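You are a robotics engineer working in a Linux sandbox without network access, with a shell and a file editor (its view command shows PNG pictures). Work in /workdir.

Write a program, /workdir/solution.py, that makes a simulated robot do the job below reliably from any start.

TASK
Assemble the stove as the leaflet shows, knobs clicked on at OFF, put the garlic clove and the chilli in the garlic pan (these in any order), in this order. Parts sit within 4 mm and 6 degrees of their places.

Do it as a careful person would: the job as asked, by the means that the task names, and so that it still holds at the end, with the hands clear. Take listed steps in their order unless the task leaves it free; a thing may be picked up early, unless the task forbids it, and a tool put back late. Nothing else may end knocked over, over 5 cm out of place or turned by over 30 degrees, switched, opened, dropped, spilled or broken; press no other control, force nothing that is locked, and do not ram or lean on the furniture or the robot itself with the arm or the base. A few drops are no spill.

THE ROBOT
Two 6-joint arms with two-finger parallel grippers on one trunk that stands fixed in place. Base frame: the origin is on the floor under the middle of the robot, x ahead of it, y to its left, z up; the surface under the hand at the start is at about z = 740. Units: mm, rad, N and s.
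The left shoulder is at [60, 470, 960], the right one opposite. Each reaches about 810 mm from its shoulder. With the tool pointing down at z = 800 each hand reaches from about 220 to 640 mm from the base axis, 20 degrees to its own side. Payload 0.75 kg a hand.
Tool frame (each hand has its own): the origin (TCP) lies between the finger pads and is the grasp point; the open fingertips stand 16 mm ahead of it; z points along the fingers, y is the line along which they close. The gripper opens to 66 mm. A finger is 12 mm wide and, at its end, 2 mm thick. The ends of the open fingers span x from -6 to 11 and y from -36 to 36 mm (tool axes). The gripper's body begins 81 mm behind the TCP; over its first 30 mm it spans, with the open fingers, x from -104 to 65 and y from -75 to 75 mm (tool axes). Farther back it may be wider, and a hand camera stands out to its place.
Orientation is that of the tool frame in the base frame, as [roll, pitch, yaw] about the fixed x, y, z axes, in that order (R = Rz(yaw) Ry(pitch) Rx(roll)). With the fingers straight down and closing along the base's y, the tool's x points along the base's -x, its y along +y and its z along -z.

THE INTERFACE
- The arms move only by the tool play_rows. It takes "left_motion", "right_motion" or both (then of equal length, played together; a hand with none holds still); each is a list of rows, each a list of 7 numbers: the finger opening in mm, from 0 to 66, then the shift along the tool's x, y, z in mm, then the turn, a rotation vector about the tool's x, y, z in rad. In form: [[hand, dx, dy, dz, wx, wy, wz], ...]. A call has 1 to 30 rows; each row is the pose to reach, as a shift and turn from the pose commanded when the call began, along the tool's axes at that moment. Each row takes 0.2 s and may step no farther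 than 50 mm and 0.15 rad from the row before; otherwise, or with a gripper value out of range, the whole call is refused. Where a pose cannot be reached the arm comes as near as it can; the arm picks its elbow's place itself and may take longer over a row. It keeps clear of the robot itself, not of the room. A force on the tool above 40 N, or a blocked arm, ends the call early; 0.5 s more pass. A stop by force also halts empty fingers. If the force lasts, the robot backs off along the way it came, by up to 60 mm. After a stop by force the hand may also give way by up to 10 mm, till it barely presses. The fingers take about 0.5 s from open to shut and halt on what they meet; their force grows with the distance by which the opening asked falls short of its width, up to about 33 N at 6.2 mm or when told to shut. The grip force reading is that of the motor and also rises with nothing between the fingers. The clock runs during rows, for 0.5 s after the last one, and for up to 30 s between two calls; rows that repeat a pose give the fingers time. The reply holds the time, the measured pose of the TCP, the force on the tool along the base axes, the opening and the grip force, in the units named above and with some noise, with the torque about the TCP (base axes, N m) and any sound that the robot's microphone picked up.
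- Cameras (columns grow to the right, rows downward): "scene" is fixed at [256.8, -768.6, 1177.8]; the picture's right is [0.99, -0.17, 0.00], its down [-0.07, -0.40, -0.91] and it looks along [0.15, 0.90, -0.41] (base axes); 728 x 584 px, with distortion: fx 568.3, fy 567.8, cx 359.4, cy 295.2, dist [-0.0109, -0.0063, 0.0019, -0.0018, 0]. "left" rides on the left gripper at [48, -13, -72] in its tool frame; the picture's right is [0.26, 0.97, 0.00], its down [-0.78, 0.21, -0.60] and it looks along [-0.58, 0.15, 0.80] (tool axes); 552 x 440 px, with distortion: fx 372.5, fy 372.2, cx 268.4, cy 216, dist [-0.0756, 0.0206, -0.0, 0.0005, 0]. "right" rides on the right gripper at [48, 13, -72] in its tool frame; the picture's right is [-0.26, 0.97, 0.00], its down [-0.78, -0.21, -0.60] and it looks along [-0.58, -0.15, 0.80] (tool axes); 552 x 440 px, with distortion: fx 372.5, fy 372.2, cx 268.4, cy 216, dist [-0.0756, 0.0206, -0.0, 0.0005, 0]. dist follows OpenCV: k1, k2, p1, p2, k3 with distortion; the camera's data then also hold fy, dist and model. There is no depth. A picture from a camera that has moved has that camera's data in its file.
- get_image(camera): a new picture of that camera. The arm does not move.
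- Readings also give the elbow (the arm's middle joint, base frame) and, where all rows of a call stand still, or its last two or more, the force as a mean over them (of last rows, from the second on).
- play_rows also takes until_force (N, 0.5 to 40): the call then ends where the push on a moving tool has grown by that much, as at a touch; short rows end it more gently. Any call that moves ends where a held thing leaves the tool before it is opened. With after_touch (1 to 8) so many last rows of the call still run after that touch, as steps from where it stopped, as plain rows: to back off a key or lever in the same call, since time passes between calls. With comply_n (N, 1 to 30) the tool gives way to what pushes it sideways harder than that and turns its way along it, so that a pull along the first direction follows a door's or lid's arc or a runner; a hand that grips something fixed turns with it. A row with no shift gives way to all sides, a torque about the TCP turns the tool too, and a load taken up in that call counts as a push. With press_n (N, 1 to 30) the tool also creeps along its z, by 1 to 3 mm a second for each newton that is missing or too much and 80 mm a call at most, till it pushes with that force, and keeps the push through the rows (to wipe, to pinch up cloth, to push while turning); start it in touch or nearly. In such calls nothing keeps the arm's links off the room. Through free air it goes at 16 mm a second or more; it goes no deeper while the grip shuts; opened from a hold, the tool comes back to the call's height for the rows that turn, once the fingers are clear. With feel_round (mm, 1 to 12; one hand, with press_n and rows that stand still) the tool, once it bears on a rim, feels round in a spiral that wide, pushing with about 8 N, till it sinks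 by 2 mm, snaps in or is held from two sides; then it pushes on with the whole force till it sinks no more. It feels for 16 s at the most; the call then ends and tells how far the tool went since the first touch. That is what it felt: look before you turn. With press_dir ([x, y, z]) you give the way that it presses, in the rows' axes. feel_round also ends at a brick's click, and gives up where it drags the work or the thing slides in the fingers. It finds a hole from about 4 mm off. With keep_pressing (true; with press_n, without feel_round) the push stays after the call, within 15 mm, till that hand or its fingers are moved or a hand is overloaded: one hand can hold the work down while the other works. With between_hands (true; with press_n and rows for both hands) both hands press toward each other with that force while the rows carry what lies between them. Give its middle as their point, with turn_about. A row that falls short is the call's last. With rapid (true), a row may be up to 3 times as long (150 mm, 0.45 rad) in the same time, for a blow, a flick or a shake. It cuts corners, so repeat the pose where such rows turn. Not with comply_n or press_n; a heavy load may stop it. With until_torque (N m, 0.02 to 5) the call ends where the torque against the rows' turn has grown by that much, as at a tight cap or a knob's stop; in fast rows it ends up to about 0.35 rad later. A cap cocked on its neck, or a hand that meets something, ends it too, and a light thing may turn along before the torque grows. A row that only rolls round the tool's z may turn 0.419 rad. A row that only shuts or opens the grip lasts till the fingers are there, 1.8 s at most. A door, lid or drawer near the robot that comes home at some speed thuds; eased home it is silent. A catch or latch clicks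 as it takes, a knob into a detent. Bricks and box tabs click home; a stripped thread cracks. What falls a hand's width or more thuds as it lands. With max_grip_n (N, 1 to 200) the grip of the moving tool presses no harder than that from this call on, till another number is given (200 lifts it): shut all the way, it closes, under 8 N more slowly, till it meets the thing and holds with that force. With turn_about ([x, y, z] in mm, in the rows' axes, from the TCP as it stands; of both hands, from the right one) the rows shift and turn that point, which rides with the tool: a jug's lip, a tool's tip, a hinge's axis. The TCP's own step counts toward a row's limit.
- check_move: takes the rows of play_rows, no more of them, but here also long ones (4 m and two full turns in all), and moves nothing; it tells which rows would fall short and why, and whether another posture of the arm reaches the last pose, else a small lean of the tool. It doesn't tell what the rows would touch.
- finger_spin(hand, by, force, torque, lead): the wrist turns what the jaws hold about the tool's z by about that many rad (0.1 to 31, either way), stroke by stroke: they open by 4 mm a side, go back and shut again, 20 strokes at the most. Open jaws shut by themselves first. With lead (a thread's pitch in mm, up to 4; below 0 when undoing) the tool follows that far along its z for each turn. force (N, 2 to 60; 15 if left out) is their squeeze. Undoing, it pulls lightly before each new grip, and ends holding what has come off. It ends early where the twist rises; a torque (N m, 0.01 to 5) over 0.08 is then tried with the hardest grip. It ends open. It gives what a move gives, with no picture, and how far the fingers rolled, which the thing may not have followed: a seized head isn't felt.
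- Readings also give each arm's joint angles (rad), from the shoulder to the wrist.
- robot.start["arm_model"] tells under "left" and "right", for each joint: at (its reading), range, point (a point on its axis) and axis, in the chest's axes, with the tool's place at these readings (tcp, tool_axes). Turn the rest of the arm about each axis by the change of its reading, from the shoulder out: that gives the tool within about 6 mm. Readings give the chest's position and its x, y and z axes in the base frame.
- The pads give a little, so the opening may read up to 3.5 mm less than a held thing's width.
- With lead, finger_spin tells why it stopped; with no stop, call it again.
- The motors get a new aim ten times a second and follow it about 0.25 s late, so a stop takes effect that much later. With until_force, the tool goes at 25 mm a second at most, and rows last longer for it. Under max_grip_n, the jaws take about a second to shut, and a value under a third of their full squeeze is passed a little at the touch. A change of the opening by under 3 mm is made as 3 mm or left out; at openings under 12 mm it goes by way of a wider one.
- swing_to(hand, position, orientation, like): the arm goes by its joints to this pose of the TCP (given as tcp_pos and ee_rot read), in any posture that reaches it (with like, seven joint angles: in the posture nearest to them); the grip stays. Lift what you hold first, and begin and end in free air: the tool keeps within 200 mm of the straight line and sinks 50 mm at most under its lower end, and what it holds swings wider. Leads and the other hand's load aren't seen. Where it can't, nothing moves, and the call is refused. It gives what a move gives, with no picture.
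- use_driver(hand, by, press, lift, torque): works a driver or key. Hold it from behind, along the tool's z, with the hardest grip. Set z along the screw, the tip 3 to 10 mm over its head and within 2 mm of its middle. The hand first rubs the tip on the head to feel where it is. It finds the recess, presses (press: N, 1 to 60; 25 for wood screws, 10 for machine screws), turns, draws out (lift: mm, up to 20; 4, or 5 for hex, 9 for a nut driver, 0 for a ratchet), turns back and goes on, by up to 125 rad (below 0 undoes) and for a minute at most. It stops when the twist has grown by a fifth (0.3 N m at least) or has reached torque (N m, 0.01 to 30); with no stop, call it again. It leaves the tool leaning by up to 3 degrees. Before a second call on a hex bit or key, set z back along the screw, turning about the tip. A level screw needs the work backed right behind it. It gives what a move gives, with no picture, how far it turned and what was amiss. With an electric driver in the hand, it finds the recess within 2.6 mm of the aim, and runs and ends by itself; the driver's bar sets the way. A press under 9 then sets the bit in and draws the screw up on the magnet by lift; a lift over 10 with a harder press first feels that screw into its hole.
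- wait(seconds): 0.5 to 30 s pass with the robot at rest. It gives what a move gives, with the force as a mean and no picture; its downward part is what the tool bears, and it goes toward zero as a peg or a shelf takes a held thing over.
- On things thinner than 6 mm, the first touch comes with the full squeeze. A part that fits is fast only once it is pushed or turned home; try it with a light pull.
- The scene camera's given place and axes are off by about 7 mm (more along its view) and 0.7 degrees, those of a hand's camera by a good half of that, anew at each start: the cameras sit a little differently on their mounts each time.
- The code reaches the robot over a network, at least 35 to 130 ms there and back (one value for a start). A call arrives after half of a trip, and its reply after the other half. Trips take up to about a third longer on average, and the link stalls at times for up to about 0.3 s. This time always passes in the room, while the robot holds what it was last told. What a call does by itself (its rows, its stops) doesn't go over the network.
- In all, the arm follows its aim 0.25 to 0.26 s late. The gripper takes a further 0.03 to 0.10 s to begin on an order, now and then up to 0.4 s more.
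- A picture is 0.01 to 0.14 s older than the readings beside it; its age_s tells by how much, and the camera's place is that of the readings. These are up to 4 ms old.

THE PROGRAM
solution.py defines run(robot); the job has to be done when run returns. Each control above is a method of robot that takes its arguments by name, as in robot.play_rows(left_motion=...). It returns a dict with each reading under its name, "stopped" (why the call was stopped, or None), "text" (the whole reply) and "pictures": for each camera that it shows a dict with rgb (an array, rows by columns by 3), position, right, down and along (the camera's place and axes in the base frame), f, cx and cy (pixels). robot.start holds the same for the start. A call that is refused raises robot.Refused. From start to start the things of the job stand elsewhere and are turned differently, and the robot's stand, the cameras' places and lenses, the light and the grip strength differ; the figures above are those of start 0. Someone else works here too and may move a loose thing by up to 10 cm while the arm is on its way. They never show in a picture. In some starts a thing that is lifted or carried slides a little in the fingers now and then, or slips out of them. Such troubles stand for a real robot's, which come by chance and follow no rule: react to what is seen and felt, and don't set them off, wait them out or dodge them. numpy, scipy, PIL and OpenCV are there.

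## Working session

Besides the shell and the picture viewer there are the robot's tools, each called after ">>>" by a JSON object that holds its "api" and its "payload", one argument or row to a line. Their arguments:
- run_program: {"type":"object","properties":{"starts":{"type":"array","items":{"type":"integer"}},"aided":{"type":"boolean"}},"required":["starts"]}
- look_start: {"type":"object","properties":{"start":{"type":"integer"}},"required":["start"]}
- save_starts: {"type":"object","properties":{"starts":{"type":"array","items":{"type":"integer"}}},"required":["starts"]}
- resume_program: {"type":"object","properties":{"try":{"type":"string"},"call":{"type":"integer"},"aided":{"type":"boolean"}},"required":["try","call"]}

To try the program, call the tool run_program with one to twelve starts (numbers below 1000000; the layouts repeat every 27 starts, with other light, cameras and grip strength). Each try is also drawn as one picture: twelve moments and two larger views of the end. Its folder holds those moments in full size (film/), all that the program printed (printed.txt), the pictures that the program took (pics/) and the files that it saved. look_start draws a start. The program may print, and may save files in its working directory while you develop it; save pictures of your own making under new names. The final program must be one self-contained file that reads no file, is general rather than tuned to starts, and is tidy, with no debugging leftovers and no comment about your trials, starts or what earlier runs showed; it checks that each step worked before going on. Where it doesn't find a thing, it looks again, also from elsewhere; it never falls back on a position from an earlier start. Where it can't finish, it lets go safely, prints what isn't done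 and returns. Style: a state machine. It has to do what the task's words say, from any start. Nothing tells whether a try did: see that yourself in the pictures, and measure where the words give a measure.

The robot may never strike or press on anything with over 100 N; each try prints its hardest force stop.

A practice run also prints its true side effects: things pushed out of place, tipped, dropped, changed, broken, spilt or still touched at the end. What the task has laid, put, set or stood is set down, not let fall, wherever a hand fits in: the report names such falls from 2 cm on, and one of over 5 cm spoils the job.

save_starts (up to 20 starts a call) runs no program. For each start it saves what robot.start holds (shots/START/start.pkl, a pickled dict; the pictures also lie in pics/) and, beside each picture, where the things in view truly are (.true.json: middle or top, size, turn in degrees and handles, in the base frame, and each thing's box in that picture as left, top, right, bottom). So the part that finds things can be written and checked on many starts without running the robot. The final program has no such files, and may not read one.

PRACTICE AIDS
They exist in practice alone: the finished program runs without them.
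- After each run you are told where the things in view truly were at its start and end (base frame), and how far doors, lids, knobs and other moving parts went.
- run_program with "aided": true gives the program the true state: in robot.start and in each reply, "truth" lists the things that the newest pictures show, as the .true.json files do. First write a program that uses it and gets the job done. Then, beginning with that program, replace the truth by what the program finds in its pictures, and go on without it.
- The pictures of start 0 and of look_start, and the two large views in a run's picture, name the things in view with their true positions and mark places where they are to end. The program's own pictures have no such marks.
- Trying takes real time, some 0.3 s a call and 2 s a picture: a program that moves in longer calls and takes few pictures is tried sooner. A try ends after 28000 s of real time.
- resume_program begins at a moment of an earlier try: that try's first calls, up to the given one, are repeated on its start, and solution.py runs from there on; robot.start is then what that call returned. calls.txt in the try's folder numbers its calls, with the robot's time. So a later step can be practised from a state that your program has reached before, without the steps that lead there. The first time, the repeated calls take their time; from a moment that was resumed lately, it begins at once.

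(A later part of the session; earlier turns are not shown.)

>>> {"api": "run_program", "payload": {
  "starts": [140,141,142,143,144,145,146,147,148,149,150,151],
  "aided": true
}}

```text
start 140: the program ran to its end; ended at 1407 s after 719 calls; force stops 0; side effects: none; picture: runs/034_start140/film.png
truly, at the start (base frame, mm): table stove body middle [450.0, 289.0, 780.0], turned -87.0 degrees; drip bowl middle [630.0, -75.0, 757.0], turned -90.0 degrees; large burner head middle [333.0, -30.0, 766.0], turned -90.0 degrees; large burner cap middle [435.0, -192.0, 749.0], turned -90.0 degrees; pan support middle [606.0, 682.0, 761.0], turned -90.0 degrees; drip bowl middle [458.0, -75.0, 757.0], turned -90.0 degrees; small burner head middle [670.0, -195.0, 766.0], turned -90.0 degrees; small burner cap middle [333.0, -110.0, 749.0], turned -90.0 degrees; pan support middle [398.0, 682.0, 761.0], turned -90.0 degrees; stirring spoon middle [581.0, -258.0, 757.0], turned -90.0 degrees; garlic pan middle [707.0, 223.0, 770.0], turned -90.0 degrees; stove knob middle [333.0, -185.0, 756.0], turned -65.0 degrees; stove knob middle [333.0, -250.0, 756.0], turned -130.0 degrees; garlic clove middle [506.0, -195.0, 753.0], turned -20.0 degrees; pan top [708.0, 287.0, 744.0], turned -90.0 degrees; chilli middle [591.0, -194.0, 752.0], turned 5.0 degrees
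truly, at the end (base frame, mm): table stove body middle [450.0, 289.0, 780.0], turned -87.0 degrees; drip bowl middle [492.0, 163.0, 805.0], turned -77.0 degrees; large burner head middle [479.0, 421.0, 807.0], turned -32.0 degrees; large burner cap middle [479.0, 422.0, 827.0], turned 176.0 degrees; pan support middle [490.0, 161.0, 827.0], turned -177.0 degrees; drip bowl middle [478.0, 419.0, 805.0], turned -46.0 degrees; small burner head middle [491.0, 161.0, 807.0], turned -29.0 degrees; small burner cap middle [491.0, 161.0, 827.0], turned -58.0 degrees; pan support middle [479.0, 419.0, 827.0], turned -87.0 degrees; stirring spoon middle [451.0, 290.0, 816.0], turned -87.0 degrees; garlic pan middle [457.0, 107.0, 874.0], turned -124.0 degrees; stove knob middle [340.0, 414.0, 823.0], turned -88.0 degrees; stove knob middle [352.0, 155.0, 823.0], turned -87.0 degrees; garlic clove middle [487.0, 181.0, 857.0], turned 20.0 degrees; pan top [493.0, 161.0, 848.0], turned -124.0 degrees; chilli middle [489.0, 140.0, 856.0], turned -11.0 degrees
All done.

start 141: the program ran to its end; ended at 1299 s after 649 calls; force stops 0; side effects: none; picture: runs/034_start141/film.png
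truly, at the start (base frame, mm): table stove body middle [385.0, 251.0, 780.0], turned -89.0 degrees; drip bowl middle [580.0, -125.0, 757.0], turned -90.0 degrees; large burner head middle [283.0, -80.0, 766.0], turned -90.0 degrees; large burner cap middle [385.0, -242.0, 749.0], turned -90.0 degrees; pan support middle [553.0, 615.0, 761.0], turned 88.0 degrees; drip bowl middle [408.0, -125.0, 757.0], turned -90.0 degrees; small burner head middle [620.0, -245.0, 766.0], turned -90.0 degrees; small burner cap middle [283.0, -160.0, 749.0], turned -90.0 degrees; pan support middle [351.0, 630.0, 761.0], turned -90.0 degrees; stirring spoon middle [531.0, -308.0, 757.0], turned -90.0 degrees; garlic pan middle [659.0, 187.0, 770.0], turned -93.0 degrees; stove knob middle [283.0, -235.0, 756.0], turned -65.0 degrees; stove knob middle [283.0, -300.0, 756.0], turned -130.0 degrees; garlic clove middle [456.0, -245.0, 753.0], turned -20.0 degrees; pan top [662.0, 251.0, 744.0], turned -93.0 degrees; chilli middle [541.0, -243.0, 752.0], turned 5.0 degrees
truly, at the end (base frame, mm): table stove body middle [385.0, 251.0, 780.0], turned -89.0 degrees; drip bowl middle [421.0, 120.0, 805.0], turned -36.0 degrees; large burner head middle [418.0, 382.0, 807.0], turned -29.0 degrees; large burner cap middle [419.0, 382.0, 827.0], turned -15.0 degrees; pan support middle [424.0, 122.0, 827.0], turned 1.0 degrees; drip bowl middle [420.0, 380.0, 805.0], turned -32.0 degrees; small burner head middle [423.0, 122.0, 807.0], turned -31.0 degrees; small burner cap middle [423.0, 121.0, 827.0], turned -107.0 degrees; pan support middle [420.0, 382.0, 827.0], turned -89.0 degrees; stirring spoon middle [387.0, 252.0, 816.0], turned -89.0 degrees; garlic pan middle [384.0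, 69.0, 874.0], turned -126.0 degrees; stove knob middle [280.0, 380.0, 823.0], turned -89.0 degrees; stove knob middle [283.0, 120.0, 823.0], turned -89.0 degrees; garlic clove middle [426.0, 141.0, 857.0], turned 10.0 degrees; pan top [421.0, 121.0, 848.0], turned -126.0 degrees; chilli middle [416.0, 105.0, 856.0], turned -27.0 degrees
All done.

start 142: the program ran to its end; ended at 1337 s after 703 calls; force stops 0; side effects: none; picture: runs/034_start142/film.png
truly, at the start (base frame, mm): table stove body middle [411.0, 294.0, 780.0], turned -95.0 degrees; drip bowl middle [631.0, -91.0, 757.0], turned -94.0 degrees; large burner head middle [338.0, -25.0, 766.0], turned -94.0 degrees; large burner cap middle [428.0, -194.0, 749.0], turned -94.0 degrees; pan support middle [609.0, 678.0, 761.0], turned -91.0 degrees; drip bowl middle [459.0, -79.0, 757.0], turned -94.0 degrees; small burner head middle [662.0, -214.0, 766.0], turned -94.0 degrees; small burner cap middle [332.0, -105.0, 749.0], turned -94.0 degrees; pan support middle [401.0, 681.0, 761.0], turned -91.0 degrees; stirring spoon middle [568.0, -270.0, 757.0], turned -94.0 degrees; garlic pan middle [714.0, 210.0, 770.0], turned -89.0 degrees; stove knob middle [327.0, -180.0, 756.0], turned -69.0 degrees; stove knob middle [322.0, -244.0, 756.0], turned -134.0 degrees; garlic clove middle [498.0, -202.0, 753.0], turned -24.0 degrees; pan top [713.0, 274.0, 744.0], turned -89.0 degrees; chilli middle [583.0, -207.0, 752.0], turned 1.0 degrees
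truly, at the end (base frame, mm): table stove body middle [411.0, 294.0, 780.0], turned -95.0 degrees; drip bowl middle [458.0, 419.0, 805.0], turned -16.0 degrees; pan support middle [436.0, 160.0, 827.0], turned -95.0 degrees; drip bowl middle [436.0, 164.0, 805.0], turned -124.0 degrees; small burner head middle [435.0, 161.0, 807.0], turned -34.0 degrees; small burner cap middle [436.0, 161.0, 827.0], turned -63.0 degrees; pan support middle [458.0, 420.0, 827.0], turned -95.0 degrees; stirring spoon middle [412.0, 294.0, 816.0], turned -94.0 degrees; garlic pan middle [393.0, 115.0, 874.0], turned -131.0 degrees; stove knob middle [318.0, 433.0, 823.0], turned -95.0 degrees; stove knob middle [297.0, 173.0, 823.0], turned -94.0 degrees; garlic clove middle [427.0, 182.0, 857.0], turned 30.0 degrees; pan top [434.0, 163.0, 848.0], turned -131.0 degrees; chilli middle [455.0, 156.0, 856.0], turned 73.0 degrees; dishcloth middle [414.0, -503.0, 753.0], its own corners [[555.0, -470.0, 741.0], [494.0, -615.0, 741.0], [298.0, -498.0, 741.0], [350.0, -342.0, 741.0]], 41% lying open; burner parts tray middle [502.0, -147.0, 746.0], turned -94.0 degrees
All done.

start 143: the program ran to its end; ended at 1345 s after 670 calls; force stops 0; side effects: none; picture: runs/034_start143/film.png
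truly, at the start (base frame, mm): table stove body middle [415.0, 280.0, 780.0], turned -88.0 degrees; drip bowl middle [631.0, -79.0, 757.0], turned -91.0 degrees; large burner head middle [335.0, -28.0, 766.0], turned -91.0 degrees; large burner cap middle [434.0, -192.0, 749.0], turned -91.0 degrees; pan support middle [608.0, 659.0, 761.0], turned -91.0 degrees; drip bowl middle [459.0, -75.0, 757.0], turned -91.0 degrees; small burner head middle [668.0, -200.0, 766.0], turned -91.0 degrees; small burner cap middle [333.0, -108.0, 749.0], turned -91.0 degrees; pan support middle [400.0, 661.0, 761.0], turned -91.0 degrees; stirring spoon middle [578.0, -261.0, 757.0], turned -91.0 degrees; garlic pan middle [706.0, 204.0, 770.0], turned -89.0 degrees; stove knob middle [332.0, -183.0, 756.0], turned -66.0 degrees; stove knob middle [330.0, -248.0, 756.0], turned -131.0 degrees; garlic clove middle [504.0, -196.0, 753.0], turned -21.0 degrees; pan top [705.0, 268.0, 744.0], turned -89.0 degrees; chilli middle [589.0, -197.0, 752.0], turned 4.0 degrees
truly, at the end (base frame, mm): table stove body middle [415.0, 280.0, 780.0], turned -88.0 degrees; drip bowl middle [455.0, 153.0, 805.0], turned -78.0 degrees; large burner head middle [447.0, 411.0, 807.0], turned -47.0 degrees; large burner cap middle [447.0, 412.0, 827.0], turned -167.0 degrees; pan support middle [454.0, 151.0, 827.0], turned -178.0 degrees; drip bowl middle [448.0, 409.0, 805.0], turned -48.0 degrees; small burner head middle [455.0, 151.0, 807.0], turned -29.0 degrees; small burner cap middle [455.0, 151.0, 827.0], turned -60.0 degrees; pan support middle [447.0, 412.0, 827.0], turned -88.0 degrees; stirring spoon middle [417.0, 280.0, 816.0], turned -88.0 degrees; garlic pan middle [420.0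, 96.0, 874.0], turned -120.0 degrees; stove knob middle [308.0, 407.0, 823.0], turned -88.0 degrees; stove knob middle [315.0, 147.0, 823.0], turned -88.0 degrees; garlic clove middle [437.0, 161.0, 857.0], turned 63.0 degrees; pan top [452.0, 152.0, 848.0], turned -120.0 degrees; chilli middle [470.0, 141.0, 856.0], turned 62.0 degrees
All done.

start 144: the program ran to its end; ended at 1580 s after 849 calls; force stops 0; side effects: none; picture: runs/034_start144/film.png
truly, at the start (base frame, mm): table stove body middle [443.0, 282.0, 780.0], turned -86.0 degrees; drip bowl middle [627.0, -76.0, 757.0], turned -89.0 degrees; large burner head middle [330.0, -33.0, 766.0], turned -89.0 degrees; large burner cap middle [433.0, -194.0, 749.0], turned -89.0 degrees; pan support middle [604.0, 684.0, 761.0], turned -88.0 degrees; drip bowl middle [455.0, -77.0, 757.0], turned -89.0 degrees; small burner head middle [669.0, -195.0, 766.0], turned -89.0 degrees; small burner cap middle [331.0, -113.0, 749.0], turned -89.0 degrees; pan support middle [396.0, 675.0, 761.0], turned -88.0 degrees; stirring spoon middle [580.0, -259.0, 757.0], turned -89.0 degrees; garlic pan middle [710.0, 226.0, 770.0], turned -90.0 degrees; stove knob middle [331.0, -188.0, 756.0], turned -64.0 degrees; stove knob middle [332.0, -253.0, 756.0], turned -129.0 degrees; garlic clove middle [504.0, -197.0, 753.0], turned -19.0 degrees; pan top [710.0, 290.0, 744.0], turned -90.0 degrees; chilli middle [589.0, -195.0, 752.0], turned 6.0 degrees
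truly, at the end (base frame, mm): table stove body middle [443.0, 282.0, 780.0], turned -86.0 degrees; drip bowl middle [490.0, 156.0, 805.0], turned -74.0 degrees; pan support middle [487.0, 155.0, 827.0], turned -176.0 degrees; drip bowl middle [466.0, 415.0, 805.0], turned -42.0 degrees; small burner head middle [489.0, 155.0, 807.0], turned -27.0 degrees; small burner cap middle [489.0, 156.0, 827.0], turned -178.0 degrees; pan support middle [468.0, 414.0, 827.0], turned -85.0 degrees; stirring spoon middle [443.0, 282.0, 816.0], turned -85.0 degrees; garlic pan middle [455.0, 100.0, 874.0], turned -123.0 degrees; stove knob middle [330.0, 404.0, 823.0], turned -86.0 degrees; garlic clove middle [481.0, 175.0, 857.0], turned 24.0 degrees; pan top [490.0, 154.0, 848.0], turned -123.0 degrees; chilli middle [479.0, 136.0, 856.0], turned -23.0 degrees; dishcloth middle [414.0, -503.0, 753.0], its own corners [[555.0, -470.0, 741.0], [494.0, -615.0, 741.0], [298.0, -498.0, 741.0], [350.0, -342.0, 741.0]], 41% lying open; grate tray middle [500.0, 680.0, 746.0], turned -88.0 degrees; burner parts tray middle [503.0, -142.0, 746.0], turned -89.0 degrees
All done.

start 145: the program ran to its end; ended at 1351 s after 629 calls; force stops 0; side effects: none; picture: runs/034_start145/film.png
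truly, at the start (base frame, mm): table stove body middle [408.0, 325.0, 780.0], turned -91.0 degrees; drip bowl middle [580.0, -25.0, 757.0], turned -90.0 degrees; large burner head middle [283.0, 20.0, 766.0], turned -90.0 degrees; large burner cap middle [385.0, -142.0, 749.0], turned -90.0 degrees; pan support middle [552.0, 701.0, 761.0], turned -91.0 degrees; drip bowl middle [408.0, -25.0, 757.0], turned -90.0 degrees; small burner head middle [620.0, -145.0, 766.0], turned -90.0 degrees; small burner cap middle [283.0, -60.0, 749.0], turned -90.0 degrees; pan support middle [344.0, 705.0, 761.0], turned -91.0 degrees; stirring spoon middle [531.0, -208.0, 757.0], turned -90.0 degrees; garlic pan middle [665.0, 241.0, 770.0], turned -89.0 degrees; stove knob middle [283.0, -135.0, 756.0], turned -65.0 degrees; stove knob middle [283.0, -200.0, 756.0], turned -130.0 degrees; garlic clove middle [456.0, -145.0, 753.0], turned -20.0 degrees; pan top [664.0, 305.0, 744.0], turned -89.0 degrees; chilli middle [541.0, -144.0, 752.0], turned 5.0 degrees
truly, at the end (base frame, mm): table stove body middle [408.0, 325.0, 780.0], turned -91.0 degrees; drip bowl middle [442.0, 197.0, 805.0], turned -59.0 degrees; large burner head middle [444.0, 454.0, 807.0], turned -30.0 degrees; large burner cap middle [445.0, 454.0, 827.0], turned -75.0 degrees; pan support middle [442.0, 196.0, 827.0], turned 179.0 degrees; drip bowl middle [445.0, 453.0, 805.0], turned -33.0 degrees; small burner head middle [441.0, 194.0, 807.0], turned -30.0 degrees; small burner cap middle [442.0, 194.0, 827.0], turned -60.0 degrees; pan support middle [445.0, 454.0, 827.0], turned 179.0 degrees; stirring spoon middle [409.0, 326.0, 816.0], turned -90.0 degrees; garlic pan middle [665.0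, 241.0, 770.0], turned -89.0 degrees; stove knob middle [305.0, 456.0, 823.0], turned -90.0 degrees; stove knob middle [302.0, 196.0, 823.0], turned -90.0 degrees; pan top [664.0, 305.0, 744.0], turned -89.0 degrees; chilli middle [541.0, -144.0, 752.0], turned 5.0 degrees; dishcloth middle [364.0, -453.0, 753.0], its own corners [[505.0, -420.0, 741.0], [444.0, -565.0, 741.0], [248.0, -448.0, 741.0], [300.0, -292.0, 741.0]], 41% lying open
Not done: pan on the small burner; garlic clove in the pan; chilli in the pan

start 146: the program ran to its end; ended at 1404 s after 723 calls; force stops 0; side effects: none; picture: runs/034_start146/film.png
truly, at the start (base frame, mm): table stove body middle [429.0, 275.0, 780.0], turned -91.0 degrees; drip bowl middle [630.0, -75.0, 757.0], turned -90.0 degrees; large burner head middle [333.0, -30.0, 766.0], turned -90.0 degrees; large burner cap middle [435.0, -192.0, 749.0], turned -90.0 degrees; pan support middle [611.0, 653.0, 761.0], turned -92.0 degrees; drip bowl middle [458.0, -75.0, 757.0], turned -90.0 degrees; small burner head middle [670.0, -195.0, 766.0], turned -90.0 degrees; small burner cap middle [333.0, -110.0, 749.0], turned -90.0 degrees; pan support middle [403.0, 661.0, 761.0], turned -92.0 degrees; stirring spoon middle [581.0, -258.0, 757.0], turned -90.0 degrees; garlic pan middle [708.0, 214.0, 770.0], turned -91.0 degrees; stove knob middle [333.0, -185.0, 756.0], turned -65.0 degrees; stove knob middle [333.0, -250.0, 756.0], turned -130.0 degrees; garlic clove middle [506.0, -195.0, 753.0], turned -20.0 degrees; pan top [709.0, 278.0, 744.0], turned -91.0 degrees; chilli middle [591.0, -194.0, 752.0], turned 5.0 degrees
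truly, at the end (base frame, mm): table stove body middle [429.0, 275.0, 780.0], turned -91.0 degrees; drip bowl middle [464.0, 146.0, 805.0], turned -59.0 degrees; large burner head middle [465.0, 405.0, 807.0], turned -30.0 degrees; large burner cap middle [465.0, 405.0, 827.0], turned -165.0 degrees; pan support middle [463.0, 144.0, 827.0], turned 179.0 degrees; drip bowl middle [464.0, 402.0, 805.0], turned -45.0 degrees; small burner head middle [463.0, 144.0, 807.0], turned -30.0 degrees; small burner cap middle [463.0, 144.0, 827.0], turned -59.0 degrees; pan support middle [465.0, 405.0, 827.0], turned -91.0 degrees; stirring spoon middle [428.0, 275.0, 816.0], turned -90.0 degrees; garlic pan middle [424.0, 93.0, 874.0], turned -126.0 degrees; stove knob middle [327.0, 406.0, 823.0], turned -91.0 degrees; stove knob middle [323.0, 146.0, 823.0], turned -91.0 degrees; garlic clove middle [459.0, 176.0, 856.0], turned 12.0 degrees; pan top [462.0, 145.0, 848.0], turned -126.0 degrees; chilli middle [480.0, 127.0, 856.0], turned 47.0 degrees
All done.

start 147: the program ran to its end; ended at 1303 s after 685 calls; force stops 0; side effects: none; picture: runs/034_start147/film.png
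truly, at the start (base frame, mm): table stove body middle [359.0, 227.0, 780.0], turned -91.0 degrees; drip bowl middle [580.0, -125.0, 757.0], turned -90.0 degrees; large burner head middle [283.0, -80.0, 766.0], turned -90.0 degrees; large burner cap middle [385.0, -242.0, 749.0], turned -90.0 degrees; pan support middle [563.0, 610.0, 761.0], turned -93.0 degrees; drip bowl middle [408.0, -125.0, 757.0], turned -90.0 degrees; small burner head middle [620.0, -245.0, 766.0], turned -90.0 degrees; small burner cap middle [283.0, -160.0, 749.0], turned -90.0 degrees; pan support middle [355.0, 619.0, 761.0], turned -93.0 degrees; stirring spoon middle [531.0, -308.0, 757.0], turned -90.0 degrees; garlic pan middle [659.0, 186.0, 770.0], turned -89.0 degrees; stove knob middle [283.0, -235.0, 756.0], turned -65.0 degrees; stove knob middle [283.0, -300.0, 756.0], turned -130.0 degrees; garlic clove middle [456.0, -245.0, 753.0], turned -20.0 degrees; pan top [657.0, 250.0, 744.0], turned -89.0 degrees; chilli middle [541.0, -244.0, 752.0], turned 5.0 degrees
truly, at the end (base frame, mm): table stove body middle [359.0, 227.0, 780.0], turned -91.0 degrees; drip bowl middle [393.0, 99.0, 805.0], turned -60.0 degrees; pan support middle [396.0, 356.0, 827.0], turned -91.0 degrees; drip bowl middle [396.0, 354.0, 805.0], turned -33.0 degrees; small burner head middle [393.0, 96.0, 807.0], turned -30.0 degrees; small burner cap middle [392.0, 96.0, 827.0], turned -60.0 degrees; pan support middle [392.0, 97.0, 827.0], turned 179.0 degrees; stirring spoon middle [360.0, 227.0, 816.0], turned -90.0 degrees; garlic pan middle [353.0, 45.0, 874.0], turned -126.0 degrees; stove knob middle [256.0, 358.0, 823.0], turned -91.0 degrees; stove knob middle [254.0, 98.0, 823.0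], turned -90.0 degrees; garlic clove middle [395.0, 116.0, 857.0], turned 3.0 degrees; pan top [391.0, 97.0, 848.0], turned -126.0 degrees; chilli middle [383.0, 80.0, 856.0], turned -28.0 degrees; dishcloth middle [364.0, -553.0, 753.0], its own corners [[505.0, -520.0, 741.0], [444.0, -665.0, 741.0], [248.0, -548.0, 741.0], [300.0, -392.0, 741.0]], 41% lying open; grate tray middle [459.0, 615.0, 746.0], turned -93.0 degrees
All done.

start 148: the program ran to its end; ended at 1562 s after 810 calls; force stops 1, the hardest at 42 N; side effects: none; picture: runs/034_start148/film.png
truly, at the start (base frame, mm): table stove body middle [434.0, 195.0, 780.0], turned -87.0 degrees; drip bowl middle [631.0, -195.0, 757.0], turned -93.0 degrees; large burner head middle [337.0, -133.0, 766.0], turned -93.0 degrees; large burner cap middle [429.0, -300.0, 749.0], turned -93.0 degrees; pan support middle [611.0, 577.0, 761.0], turned -91.0 degrees; drip bowl middle [459.0, -185.0, 757.0], turned -93.0 degrees; small burner head middle [664.0, -317.0, 766.0], turned -93.0 degrees; small burner cap middle [332.0, -213.0, 749.0], turned -93.0 degrees; pan support middle [403.0, 581.0, 761.0], turned -91.0 degrees; stirring spoon middle [571.0, -375.0, 757.0], turned -93.0 degrees; garlic pan middle [709.0, 134.0, 770.0], turned -86.0 degrees; stove knob middle [328.0, -287.0, 756.0], turned -68.0 degrees; stove knob middle [324.0, -352.0, 756.0], turned -133.0 degrees; garlic clove middle [500.0, -307.0, 753.0], turned -23.0 degrees; pan top [704.0, 198.0, 744.0], turned -86.0 degrees; chilli middle [585.0, -311.0, 752.0], turned 2.0 degrees
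truly, at the end (base frame, mm): table stove body middle [434.0, 195.0, 780.0], turned -87.0 degrees; drip bowl middle [477.0, 69.0, 805.0], turned -65.0 degrees; large burner head middle [463.0, 326.0, 807.0], turned -33.0 degrees; large burner cap middle [463.0, 327.0, 827.0], turned -21.0 degrees; pan support middle [475.0, 67.0, 827.0], turned -177.0 degrees; drip bowl middle [465.0, 326.0, 805.0], turned -25.0 degrees; small burner head middle [475.0, 67.0, 807.0], turned -30.0 degrees; small burner cap middle [476.0, 67.0, 827.0], turned -63.0 degrees; pan support middle [464.0, 327.0, 827.0], turned -87.0 degrees; stirring spoon middle [434.0, 194.0, 816.0], turned -87.0 degrees; garlic pan middle [441.0, 12.0, 874.0], turned -123.0 degrees; stove knob middle [324.0, 320.0, 823.0], turned -87.0 degrees; stove knob middle [336.0, 60.0, 823.0], turned -87.0 degrees; garlic clove middle [475.0, 88.0, 857.0], turned 6.0 degrees; pan top [475.0, 66.0, 848.0], turned -123.0 degrees; chilli middle [461.0, 51.0, 856.0], turned -41.0 degrees
All done.

start 149: the program ran to its end; ended at 1319 s after 670 calls; force stops 0; side effects: none; picture: runs/034_start149/film.png
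truly, at the start (base frame, mm): table stove body middle [409.0, 279.0, 780.0], turned -91.0 degrees; drip bowl middle [634.0, -98.0, 757.0], turned -93.0 degrees; large burner head middle [340.0, -37.0, 766.0], turned -93.0 degrees; large burner cap middle [433.0, -205.0, 749.0], turned -93.0 degrees; pan support middle [606.0, 653.0, 761.0], turned -90.0 degrees; drip bowl middle [463.0, -89.0, 757.0], turned -93.0 degrees; small burner head middle [668.0, -220.0, 766.0], turned -93.0 degrees; small burner cap middle [336.0, -117.0, 749.0], turned -93.0 degrees; pan support middle [398.0, 652.0, 761.0], turned -90.0 degrees; stirring spoon middle [575.0, -278.0, 757.0], turned -93.0 degrees; garlic pan middle [710.0, 230.0, 770.0], turned -94.0 degrees; stove knob middle [332.0, -192.0, 756.0], turned -68.0 degrees; stove knob middle [329.0, -257.0, 756.0], turned -133.0 degrees; garlic clove middle [504.0, -211.0, 753.0], turned -23.0 degrees; pan top [715.0, 294.0, 744.0], turned -94.0 degrees; chilli middle [589.0, -214.0, 752.0], turned 2.0 degrees
truly, at the end (base frame, mm): table stove body middle [409.0, 279.0, 780.0], turned -91.0 degrees; drip bowl middle [444.0, 150.0, 805.0], turned -77.0 degrees; pan support middle [443.0, 148.0, 827.0], turned 179.0 degrees; pan support middle [446.0, 408.0, 827.0], turned -90.0 degrees; stirring spoon middle [408.0, 278.0, 816.0], turned -90.0 degrees; garlic pan middle [403.0, 97.0, 874.0], turned -127.0 degrees; stove knob middle [306.0, 410.0, 823.0], turned -91.0 degrees; stove knob middle [303.0, 150.0, 823.0], turned -91.0 degrees; garlic clove middle [438.0, 169.0, 857.0], turned 19.0 degrees; pan top [442.0, 148.0, 848.0], turned -127.0 degrees; chilli middle [456.0, 134.0, 856.0], turned 45.0 degrees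; dishcloth middle [414.0, -503.0, 753.0], its own corners [[555.0, -470.0, 741.0], [494.0, -615.0, 741.0], [298.0, -498.0, 741.0], [350.0, -342.0, 741.0]], 41% lying open; grate tray middle [502.0, 653.0, 746.0], turned -90.0 degrees; burner parts tray middle [506.0, -156.0, 746.0], turned -93.0 degrees
All done.

start 150: the program ran to its end; ended at 1558 s after 799 calls; force stops 0; side effects: none; picture: runs/034_start150/film.png
truly, at the start (base frame, mm): table stove body middle [460.0, 276.0, 780.0], turned -91.0 degrees; drip bowl middle [633.0, -109.0, 757.0], turned -90.0 degrees; large burner head middle [336.0, -64.0, 766.0], turned -90.0 degrees; large burner cap middle [438.0, -226.0, 749.0], turned -90.0 degrees; pan support middle [612.0, 678.0, 761.0], turned -92.0 degrees; drip bowl middle [461.0, -109.0, 757.0], turned -90.0 degrees; small burner head middle [673.0, -229.0, 766.0], turned -90.0 degrees; small burner cap middle [336.0, -144.0, 749.0], turned -90.0 degrees; pan support middle [404.0, 687.0, 761.0], turned -92.0 degrees; stirring spoon middle [583.0, -292.0, 757.0], turned -90.0 degrees; garlic pan middle [707.0, 241.0, 770.0], turned -90.0 degrees; stove knob middle [336.0, -219.0, 756.0], turned -65.0 degrees; stove knob middle [336.0, -284.0, 756.0], turned -130.0 degrees; garlic clove middle [508.0, -229.0, 753.0], turned -20.0 degrees; pan top [707.0, 305.0, 744.0], turned -90.0 degrees; chilli middle [594.0, -228.0, 752.0], turned 5.0 degrees
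truly, at the end (base frame, mm): table stove body middle [460.0, 276.0, 780.0], turned -91.0 degrees; large burner cap middle [498.0, 405.0, 827.0], turned 179.0 degrees; pan support middle [492.0, 147.0, 827.0], turned 179.0 degrees; drip bowl middle [497.0, 403.0, 805.0], turned -45.0 degrees; pan support middle [497.0, 405.0, 827.0], turned -90.0 degrees; stirring spoon middle [461.0, 275.0, 816.0], turned -90.0 degrees; garlic pan middle [456.0, 91.0, 874.0], turned -126.0 degrees; stove knob middle [355.0, 147.0, 823.0], turned -90.0 degrees; garlic clove middle [476.0, 168.0, 856.0], turned 41.0 degrees; pan top [494.0, 143.0, 848.0], turned -126.0 degrees; chilli middle [491.0, 125.0, 856.0], turned -15.0 degrees; dishcloth middle [414.0, -503.0, 753.0], its own corners [[555.0, -470.0, 741.0], [494.0, -615.0, 741.0], [298.0, -498.0, 741.0], [350.0, -342.0, 741.0]], 41% lying open; grate tray middle [508.0, 683.0, 746.0], turned -92.0 degrees; burner parts tray middle [508.0, -174.0, 746.0], turned -90.0 degrees; basket middle [720.0, -505.0, 760.0], turned -90.0 degrees
All done.

start 151: the program ran to its end; ended at 1439 s after 734 calls; force stops 0; side effects: none; picture: runs/034_start151/film.png
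truly, at the start (base frame, mm): table stove body middle [409.0, 231.0, 780.0], turned -89.0 degrees; drip bowl middle [580.0, -125.0, 757.0], turned -90.0 degrees; large burner head middle [283.0, -80.0, 766.0], turned -90.0 degrees; large burner cap middle [385.0, -242.0, 749.0], turned -90.0 degrees; pan support middle [548.0, 637.0, 761.0], turned -86.0 degrees; drip bowl middle [408.0, -125.0, 757.0], turned -90.0 degrees; small burner head middle [620.0, -245.0, 766.0], turned -90.0 degrees; small burner cap middle [283.0, -160.0, 749.0], turned -90.0 degrees; pan support middle [340.0, 622.0, 761.0], turned -86.0 degrees; stirring spoon middle [531.0, -308.0, 757.0], turned -90.0 degrees; garlic pan middle [663.0, 149.0, 770.0], turned -88.0 degrees; stove knob middle [283.0, -235.0, 756.0], turned -65.0 degrees; stove knob middle [283.0, -300.0, 756.0], turned -130.0 degrees; garlic clove middle [456.0, -245.0, 753.0], turned -20.0 degrees; pan top [660.0, 213.0, 744.0], turned -88.0 degrees; chilli middle [541.0, -244.0, 752.0], turned 5.0 degrees
truly, at the end (base frame, mm): table stove body middle [409.0, 231.0, 780.0], turned -89.0 degrees; drip bowl middle [444.0, 104.0, 805.0], turned -44.0 degrees; large burner head middle [442.0, 362.0, 807.0], turned -30.0 degrees; large burner cap middle [443.0, 362.0, 827.0], turned -15.0 degrees; pan support middle [443.0, 361.0, 827.0], turned -89.0 degrees; drip bowl middle [443.0, 359.0, 805.0], turned -31.0 degrees; small burner head middle [446.0, 101.0, 807.0], turned -29.0 degrees; small burner cap middle [446.0, 101.0, 827.0], turned -60.0 degrees; pan support middle [446.0, 101.0, 827.0], turned -179.0 degrees; stirring spoon middle [408.0, 231.0, 816.0], turned -89.0 degrees; garlic pan middle [409.0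, 49.0, 874.0], turned -124.0 degrees; stove knob middle [303.0, 360.0, 823.0], turned -89.0 degrees; stove knob middle [307.0, 100.0, 823.0], turned -89.0 degrees; garlic clove middle [446.0, 122.0, 857.0], turned 5.0 degrees; pan top [445.0, 102.0, 848.0], turned -124.0 degrees; chilli middle [437.0, 84.0, 856.0], turned -26.0 degrees
All done.
```

```bash
cd /workdir/tools && python ev.py 34 | cut -c1-260 | tail -120
```

```text
== 140
[small cap he t1 l 17] #335 feel
[knob small t2 l 0] #488 STOP ['the left tool went since the first touch: [-0.5, 0.2, -7]', 'in row 10 (left hand): it sank and bears again,; #489 feel
[pan small t1 l 30] CHECK FAILED CENTRE 4.29; #581 CENTRE CHECK (35 -130 844|0 0 -125); CHECK FAILED CENTRE 1.53; #605 CENTRE CHECK (35 -130 844|0 0 -125)
[garlic pan t2 l 9] #647  0.68 UNSEEN slid (-1 0 1|-0 -0 -0) at (32 -111 872|-0 0 15) T(33 -110 881|0 17) w 18.4
[chilli pan t1 r 26] #670  0.31 UNSEEN slid (0 0 -1|-0 -0 0) at (-119 -185 836|0 0 15) T(-120 -181 843|2 21) w 17.3
[chilli pan t2 l 9] #690  0.45 UNSEEN slid (-1 0 0|0 0 -0) at (30 -147 870|0 -0 -15) T(31 -148 879|0 -14) w 17.7; JUDGE OK worst 2 stove [0. 0.] t=1407
== 141
[small head t1 r 9] #200  NONE 0.15 (228 -498 743|-0 -0 -0) T(226 -448 766|0 -90); #203 EX g0 0.91 mid(227 -447 767) lean 0 T(226 -448 766|0 -90)
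[small cap he t2 l 0] #345 feel
[knob small t2 l 0] #482 STOP ['the left tool went since the first touch: [0.5, 0.6, -7]', 'in row 10 (left hand): it sank and bears again, ; #483 feel
[garlic pan t2 l 0] #583  0.57 UNSEEN slid (-1 0 -0|-0 0 0) at (35 -108 871|0 0 -0) T(37 -107 880|0 7) w 17.8
[chilli pan t1 r 0] #604  0.56 UNSEEN slid (0 0 0|-0 -0 -0) at (-123 -184 835|-0 -0 -15) T(-122 -184 845|0 -9) w 17.0
[chilli pan t2 l 0] #619  0.57 UNSEEN slid (-0 0 0|0 0 0) at (25 -145 872|0 -0 -30) T(28 -146 880|0 -29) w 17.8; JUDGE OK worst 2 stove [0. 0.] t=1299
== 142
[knob small t2 l 0] #486 STOP ['the left tool went since the first touch: [-0.6, 0.5, -8]', 'in row 10 (left hand): it sank and bears again,; #487 feel
[pan small t1 l 30] CHECK FAILED CENTRE 1.46; #574 CENTRE CHECK (35 -130 844|0 0 -125)
[garlic pan t1 r 17] #589  NONE 0.00 (127 -486 744|-0 0 -21) T(196 -523 753|0 -24); #593 EX g0 1.00 mid(193 -524 759) lean 0 T(196 -523 753|0 -24)
[chilli pan t2 l 17] JUDGE OK worst 2 stove [0. 0.] t=1337
== 143
[bowl small t1 r 47] #148  0.64 UNSEEN slid (-12 -13 -31|18 19 -3) at (29 -134 842|12 24 12) T(33 -129 854|28 -74) w 8.1
[small head t1 r 26] #202  NONE 0.17 (240 -485 743|-0 -0 -0) T(246 -418 766|0 -94); #205 EX g0 0.88 mid(249 -415 766) lean 0 T(246 -418 766|0 -94)
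[pan small t1 l 30] #540  NONE 0.97 (35 -132 844|0 0 -125) T(38 -133 848| -122); CHECK FAILED CENTRE 3.31; #553 CENTRE CHECK (35 -130 844|0 0 -125)
[chilli pan t1 r 9] #622  0.53 UNSEEN slid (1 0 1|0 0 -0) at (-122 -185 834|0 0 30) T(-121 -183 843|1 30) w 18.3
[chilli pan t2 l 0] JUDGE OK worst 3 stove [0. 0.] t=1344
== 144
[small cap he t2 l 0] #354  NONE 0.12 (35 -130 821|0 0 -90) T(36 -130 827|0 -183)
[pan support  t1 l 0] #385 REVIEW CHECK (38 -133 819|0 -0 0); #395 REVIEW CHECK (39 -134 819|-0 -1 -0); #407 REVIEW CHECK (39 -134 817|-0 2 0); #419 REVIEW CHECK (39 -132 790|-1 1 0); CHECK FAILED CENTRE 1.05; #435 CENTRE CHECK (35 -130 792|0 0 0); #452 REVIEW
[small cap he t7 l 3] #499  NONE 0.16 (36 -131 821|0 0 -0) T(37 -131 827|0 -181)
[spoon t1 r 17] #642  0.65 UNSEEN slid (-0 0 0|-0 -0 -0) at (-30 -179 868|-0 -0 75) T(-29 -180 874|0 -15) w 13.2
[pan small t1 l 29] CHECK FAILED CENTRE 1.15; #715 CENTRE CHECK (35 -130 844|0 0 -125); CHECK FAILED CENTRE 1.27; #739 CENTRE CHECK (35 -130 844|0 0 -125)
[garlic pan t2 l 9] #780  0.60 UNSEEN slid (1 0 -0|-0 0 -0) at (29 -109 872|-0 0 15) T(30 -109 882|0 19) w 18.2
[chilli pan t1 r 17] #806  0.31 UNSEEN slid (1 0 -1|-0 0 0) at (-123 -183 837|0 -0 15) T(-120 -184 846|0 17) w 17.9
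[chilli pan t2 l 9] #825  0.41 UNSEEN slid (0 0 0|-0 0 -0) at (26 -147 870|0 -0 -30) T(30 -147 878|0 -27) w 18.2; JUDGE OK worst 3 stove [ 0. -0.] t=1580
== 145
[bowl small t1 r 44] #172  0.62 UNSEEN slid (-34 -10 -46|38 11 -6) at (19 -145 827|28 28 24) T(36 -127 857|25 -57) w 6.8
[spoon t2 l 0] #552 PLAN -> SEEK; #555 EXAMINE g0 0.93? mid(256 -17 770) lean 0 -> None T(256 -16 744| -88); #580 EXAMINE g1 0.77? mid(48 -141 765) lean 1 -> None T(256 -16 744| -88) . . .; #553 SEEK FINISH (256 -17 739|-0 0 5); JUDGE BAD pan [ 221.  114. -104
== 146
[small cap he t1 l 17] #333 feel
[pan small t1 l 30] CHECK FAILED CENTRE 1.87; #580 CENTRE CHECK (35 -130 844|0 0 -125); CHECK FAILED CENTRE 1.14; #604 CENTRE CHECK (35 -130 844|0 0 -125)
[garlic pan t2 l 9] #642  0.53 UNSEEN slid (-0 0 -0|0 -0 0) at (32 -109 873|-0 0 16) T(35 -108 882|1 22) w 17.6
[chilli pan t1 r 17] #665  0.32 UNSEEN slid (1 0 1|-0 0 0) at (-119 -186 835|-0 -0 15) T(-118 -185 844|7 21) w 17.0
[chilli pan t2 l 9] #678  NONE 0.48 (-119 -185 810|0 0 15) T(-118 -180 817|36 20); #681 EX g0 0.94 mid(-120 -181 816) lean 0 T(-118 -180 817|36 20)
[chilli pan t3 l 8] JUDGE OK worst 3 stove [0. 0.] t=1403
== 147
[knob small t2 l 0] #472 STOP ['the left tool went since the first touch: [0.1, 0.6, -8]', 'in row 10 (left hand): it sank and bears again, ; #473 feel
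[pan small t1 l 29] CHECK FAILED CENTRE 3.76; #552 CENTRE CHECK (35 -130 844|0 0 -125); CHECK FAILED CENTRE 1.06; #576 CENTRE CHECK (35 -130 844|0 0 -125)
[garlic pan t1 r 0] #598  0.60 UNSEEN slid (3 0 -1|-0 0 0) at (-120 -184 836|0 -0 0) T(-120 -185 846|4 4) w 18.3
[garlic pan t2 l 0] #613  0.66 UNSEEN slid (-0 0 -0|-0 0 -0) at (35 -108 871|0 0 0) T(38 -107 880|0 4) w 18.3
[chilli pan t1 r 0] #638  0.52 UNSEEN slid (-0 0 1|0 0 -0) at (-120 -184 837|-0 -0 -0) T(-118 -185 845|0 1) w 17.8
[chilli pan t2 l 0] #657  0.52 UNSEEN slid (0 0 -0|0 -0 -0) at (24 -147 873|-0 0 -30) T(28 -147 881|0 -30) w 18.3; JUDGE OK worst 2 stove [0. 0.] t=1303
== 148
[bowl large t2 l 44] CHECK FAILED CENTRE 2.87; #152 CENTRE CHECK (35 130 792|0 0 0)
[bowl small t1 r 44] #167  NONE 0.14 (180 -397 743|-0 -0 -0) T(128 -385 757|0 -96); #170 EX g0 0.94 mid(131 -387 758) lean 0 T(129 -387 757|0 -99)
[large cap he t2 l 0] #357 STOP ['in row 2 (left hand): the held thing left the tool; ']; #357 blocked [ 0 -0 -3] [ 0 -0  3]; #358 TRY_AGAIN CARRY (35 129 836|1 0 75); #361  0.34 UNSEEN slid (-0 -1 0|0 0 -0) at (35 130 847|0 -0 75) T(36 130 865|6 -24) w 55.1; 
[small cap he t2 l 0] #426 feel
[knob small t1 r 9] #563 STOP ['the right tool went since the first touch: [-2.3, -0.3, -9]', 'in row 10 (right hand): it sank and bears aga; #564 feel; #567 STOP ['in row 10 (right hand): the force on the tool passed its limit at 42 N (the readings are from a
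[pan small t1 l 30] #635 STOP ['in row 8 (left hand): the held thing left the tool; ']; #635 blocked [185.  120 -92] [ 0 -0 -2]; #641 EX g0 0.91 mid(267 -7 771) lean 0 T(266 -8 744| -84)
[pan small t2 l 30] CHECK FAILED CENTRE 2.14; #688 CENTRE PLAN (37 -134 844|0 0 -124)
[pan small t4 l 29] #697  0.61 UNSEEN slid (0 -4 -1|0 -1 -1) at (36 -127 925|-1 -0 -126) T(35 -126 927| -127) w 2.7; #704  0.59 UNSEEN slid (0 -4 -1|0 -1 -1) at (35 -130 881|-0 0 -125) T(34 -129 882| -125) w 2.7
[garlic pan t1 r 0] #725  0.67 UNSEEN slid (0 0 0|0 -0 -0) at (-120 -185 831|0 0 -15) T(-122 -186 842|1 -12) w 18.4
[garlic pan t2 l 0] #745  0.63 UNSEEN slid (-2 0 -1|0 -0 -0) at (36 -108 869|-0 0 0) T(36 -108 878|0 3) w 18.1
[chilli pan t1 r 0] #768  0.51 UNSEEN slid (1 0 0|-0 -0 -1) at (-122 -184 830|0 0 -15) T(-122 -184 839|1 -9) w 17.3
[chilli pan t2 l 9] #787  0.47 UNSEEN slid (-1 0 -1|0 -0 -0) at (21 -144 870|-0 -0 -45) T(22 -145 878|0 -44) w 18.1; JUDGE OK worst 2 stove [0. 0.] t=1562
== 149
[pan support  t1 l 0] #336  0.59 UNSEEN slid (-0 0 -0|0 -0 -0) at (34 129 840|0 -0 -0) T(34 129 857|0 -90) w 3.5; #340  0.65 UNSEEN slid (-0 0 -0|0 -0 -0) at (35 129 822|0 -0 0) T(34 129 839|0 -89) w 3.5
[spoon t2 l 0] CHECK FAILED PLAN 1.02
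[pan small t1 l 29] #556  0.69 UNSEEN slid (0 -2 -2|0 -1 -2) at (32 -131 928|-1 -0 -126) T(32 -129 928| -126) w 2.6
[garlic pan t2 l 9] #597  0.51 UNSEEN slid (0 0 0|-0 0 0) at (31 -108 871|-0 -0 15) T(33 -108 880|0 19) w 17.9
[chilli pan t1 r 17] #618  0.29 UNSEEN slid (0 0 0|-0 -0 0) at (-122 -184 832|0 0 15) T(-121 -183 841|0 17) w 18.2
[chilli pan t2 l 9] #631  NONE 0.60 (-119 -185 810|0 0 15) T(-117 -184 818|0 16); #634 EX g0 0.98 mid(-119 -184 821) lean 0 T(-117 -184 818|0 16)
[chilli pan t3 l 9] JUDGE OK worst 2 stove [0. 0.] t=1319
== 150
[small cap he t2 l 0] #373 feel
[pan support  t1 l 0] #407 REVIEW CHECK (32 -130 825|6 1 -105); CHECK FAILED PLAN 1.89; #480 feel
[spoon t2 l 0] #626 PLAN -> SEEK; #629 EX g0 0.90 mid(246 31 771) lean 1 T(246 33 744| -89)
[pan small t2 l 29] CHECK FAILED CENTRE 7.60; #677 CENTRE PLAN (45 -140 844|0 0 -119)
[chilli pan t1 r 17] #754  0.36 UNSEEN slid (-0 0 -0|-0 -0 0) at (-120 -184 835|0 -0 30) T(-118 -184 845|0 32) w 17.4
[chilli pan t2 l 9] #775  0.44 UNSEEN slid (-1 0 0|-0 0 -0) at (31 -147 870|0 -0 -15) T(34 -148 879|0 -14) w 17.6; JUDGE OK worst 3 stove [ 0. -0.] t=1558
== 151
[knob large t1 r 0] #408  NONE 0.00 (-131 -463 744|-0 0 24) T(-108 -414 756|0 -82); #411 EX g0 0.99 mid(-105 -413 760) lean 0 T(-108 -414 756|0 -82)
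[knob small t2 l 0] #503 STOP ['the left tool went since the first touch: [-0.3, 0.7, -7]', 'in row 10 (left hand): it sank and bears again,; #504 feel
[spoon t2 l 0] CHECK FAILED PLAN 1.16
[pan small t1 l 30] CHECK FAILED CENTRE 1.71; #621 CENTRE CHECK (35 -130 844|0 0 -125)
[garlic pan t2 l 0] #664  0.59 UNSEEN slid (0 0 0|-0 0 -0) at (36 -108 871|0 0 0) T(36 -109 880|0 4) w 18.2
[chilli pan t1 r 0] #691  0.52 UNSEEN slid (-0 0 -0|0 0 0) at (-117 -183 834|0 0 -0) T(-117 -182 843|2 1) w 18.2
[chilli pan t2 l 0] #712  0.54 UNSEEN slid (0 0 0|-0 0 -0) at (26 -145 870|-0 0 -30) T(26 -145 878|0 -30) w 18.2; JUDGE OK worst 3 stove [0. 0.] t=1439
```

```bash
cd /workdir && grep -n "SURVEY\|CAL" runs/034_start145/out.txt | cut -c1-900; tail -30 runs/034_start145/out.txt | cut -c1-300
```

```text
1:CAL left [ 0.9  0.   3.5 -0.5  4.6 40.2] [ 0.8  0.6 -7.6] (407.7 325.7 1.0|-0.1 -0.1 -1)
2:CAL right [-0.2 -3.2 -0.6 70.2  5.5 -2.4] [-4.6  0.7 -6.8] (388.5 339.7 0.9|0.1 -0.1 1)
3:SURVEY ['garlic pan'] large burner head 1.00 (-120.9 -306.2 744.0|-0.1 -0.2 -0); small burner cap 0.97 (-120.1 -386.5 744.7|-0.1 -0.0 -0); garlic clove 1.00 (52.7 -469.1 744.1|-0.1 0.0 -22); garlic clove 0.74 (47.5 -520.3 744.3|0.0 -0.0 -30); drip bowl 0.97 (5.3 -350.2 744.0|-0.1 -0.0 -0); stove knob 1.00 (-118.1 -526.9 744.1|-0.1 0.0 -39); stove knob 0.98 (-118.9 -461.6 744.4|-0.1 -0.1 26); large burner cap 1.00 (-16.7 -468.9 744.0|-0.1 -0.1 -0); garlic clove 0.63 (-96.9 -254.3 743.9|-0.0 -0.0 -171); drip bowl 0.98 (177.3 -349.1 743.7|-0.3 -0.0 -0); stove knob 0.65? (251.5 -472.9 744.0|-0.0 -0.0 -90); chilli 1.00 (137.9 -468.9 744.1|-0.0 -0.0 5); small burner head 0.91 (218.9 -469.1 744.1|-0.3 -0.0 -0); stirring spoon 0.97 (129.4 -533.7 753.0|-0.4 -0.1 1); pan support 0.86 (-68.2 379.0 742.5|0.0 0.2 90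); pan support 0.83 (139.6 378.1 742.1|-0.1 0.1 -0); garlic pan 0.93? (256.9 -17.1 7
4:SURVEY ['garlic pan'] large burner head 1.00 (-120.9 -306.2 744.0|-0.1 -0.2 -0); small burner cap 0.97 (-120.1 -386.5 744.7|-0.1 -0.0 -0); garlic clove 1.00 (52.7 -469.1 744.1|-0.1 0.0 -22); garlic clove 0.74 (47.5 -520.3 744.3|0.0 -0.0 -30); drip bowl 0.97 (5.3 -350.2 744.0|-0.1 -0.0 -0); stove knob 1.00 (-118.1 -526.9 744.1|-0.1 0.0 -39); stove knob 0.98 (-118.9 -461.6 744.4|-0.1 -0.1 26); large burner cap 1.00 (-16.7 -468.9 744.0|-0.1 -0.1 -0); garlic clove 0.63 (-96.9 -254.3 743.9|-0.0 -0.0 -171); drip bowl 0.98 (177.3 -349.1 743.7|-0.3 -0.0 -0); stove knob 0.65? (251.5 -472.9 744.0|-0.0 -0.0 -90); chilli 1.00 (137.9 -468.9 744.1|-0.0 -0.0 5); small burner head 0.91 (218.9 -469.1 744.1|-0.3 -0.0 -0); stirring spoon 0.97 (129.4 -533.7 753.0|-0.4 -0.1 1); pan support 0.86 (-68.2 379.0 742.5|0.0 0.2 90); pan support 0.83 (139.6 378.1 742.1|-0.1 0.1 -0); garlic pan 0.93? (256.9 -17.1 7
5:SURVEY ['garlic pan'] large burner head 1.00 (-120.9 -306.2 744.0|-0.1 -0.2 -0); small burner cap 0.97 (-120.1 -386.5 744.7|-0.1 -0.0 -0); garlic clove 1.00 (52.7 -469.1 744.1|-0.1 0.0 -22); garlic clove 0.74 (47.5 -520.3 744.3|0.0 -0.0 -30); drip bowl 0.97 (5.3 -350.2 744.0|-0.1 -0.0 -0); stove knob 1.00 (-118.1 -526.9 744.1|-0.1 0.0 -39); stove knob 0.98 (-118.9 -461.6 744.4|-0.1 -0.1 26); large burner cap 1.00 (-16.7 -468.9 744.0|-0.1 -0.1 -0); garlic clove 0.63 (-96.9 -254.3 743.9|-0.0 -0.0 -171); drip bowl 0.98 (177.3 -349.1 743.7|-0.3 -0.0 -0); stove knob 0.65? (251.5 -472.9 744.0|-0.0 -0.0 -90); chilli 1.00 (137.9 -468.9 744.1|-0.0 -0.0 5); small burner head 0.91 (218.9 -469.1 744.1|-0.3 -0.0 -0); stirring spoon 0.97 (129.4 -533.7 753.0|-0.4 -0.1 1); pan support 0.86 (-68.2 379.0 742.5|0.0 0.2 90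); pan support 0.83 (139.6 378.1 742.1|-0.1 0.1 -0); garlic pan 0.93? (256.9 -17.1 7
   #516 load d[ 0.2  0.3 -0.2] 0.80  slid (0.0 0.6 0.1|-1.4 -0.3 -0) at (-29.9 -177.6 870.1|-0.6 -1.4 74) T(-30 -179 875|1 -16) w 13.2
     #518 bring 7: (-0.8 -0.3 6.1|0.1 0.2 0) [-3.9, -7.0, -0.5]
     #523 bring 4: (0.0 -0.1 3.1|-0.0 0.2 0) [2.7, 4.8, -1.5]
     #524 bring 0: (0.4 0.7 0.7|-0.2 -0.3 -0) [2.6, 5.2, 0.6]
     #525 bring -3: (-0.7 1.0 0.5|-0.0 -0.4 0) [-3.2, -5.4, 5.2]
#527 t=1022 PLAN spoon in its rest try 2 left cost 0.9 tilt 0 from (-30.7 -177.0 844.0|0.0 0.0 75) to (0.0 0.0 811.0|0.0 0.0 0) 
   #530 track d[0.4 0.3 0. ] 0.85 (-29.7 -176.8 844.6|-0.1 -0.3 75) was (-1.0 -0.2 -0.6|0.0 0.0 0) T(-29 -177 849|0 -15)
   #534 grasp CARRY w 13.2 15.9 (0.3 0.0 0.2|-0.1 0.2 -0)
   #537 load d[0. 0. 0.] 0.87  slid (0.8 -0.9 0.4|-0.1 0.3 -0) at (1.5 -1.0 841.1|0.0 -0.2 -0) T(2 -1 846|0 -89) w 13.2
     #538 bring 14: (-1.0 -0.3 14.1|-0.1 0.2 -0) [0.5, 0.0, 2.2]
   #539 load d[0. 0. 0.] 0.87  slid (0.6 -0.9 0.5|-0.1 0.3 -0) at (-1.3 -0.4 825.1|-0.1 0.2 0) T(-1 -0 830|0 -89) w 13.2
     #541 bring 11: (0.5 -0.1 11.1|-0.1 0.0 -0) [1.6, 0.1, -2.3]
     #542 bring 5: (-0.2 0.5 4.6|0.2 -0.1 -0) [1.6, -0.6, 2.0]
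     #543 bring 0: (0.6 0.2 0.6|0.1 -0.1 -0) [0.5, 0.0, 5.1]
     #544 bring -3: (0.8 0.3 0.4|-0.0 -0.1 0) [-1.2, -0.3, 13.1]
   #548 track d[0. 0. 0.] 0.97 (2.0 0.5 811.1|0.1 -0.0 0) was (-1.2 -0.2 -0.1|0.0 0.0 -0) T(1 1 816|0 -89)
   #550 track d[-0.1  0.  -0. ] 0.99 (1.5 0.2 812.1|0.2 -0.0 0) was (0.6 0.3 -1.0|0.1 -0.0 -0) T(1 1 816|0 -89)
   CHECK done 0.74
#550 PLAN -> State.REVIEW pan on the small burner
   #552 track d[ 0.1 -0.1  0.1] 0.87 (36.2 -128.8 809.1|-0.1 -0.1 -90) was (0.1 -0.0 0.1|-0.1 -0.2 0) T(36 -128 827|0 180)
#551 REVIEW PLAN (36.2 -128.8 809.1|-0.1 -0.1 -90)
#552 PLAN -> State.SEEK pan on the small burner
  #555 EXAMINE g0 0.93? mid(256 -17 770) lean 0 -> None T(256 -16 744| -88)
  #580 EXAMINE g1 0.77? mid(48 -141 765) lean 1 -> None T(256 -16 744| -88)
  #591 EXAMINE g1 0.58? mid(36 140 772) lean 5 -> None T(256 -16 744| -88)
  #602 EXAMINE g0 0.69? mid(56 -113 769) lean 0 -> None T(256 -16 744| -88)
  #611 EXAMINE g1 0.68? mid(46 116 770) lean 2 -> None T(256 -16 744| -88)
#553 SEEK FINISH (256.9 -17.1 739.8|-0.1 0.0 5)
JUDGE BAD pan [ 221.  114. -104.] yaw 37 tilt None; garlic clove [  21. -339. -103.] yaw 0 tilt 0; chilli [ 106. -337. -104.] yaw 0 tilt 0 worst 270.0 stove [0. 0.] t=1350
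cpu 315
```

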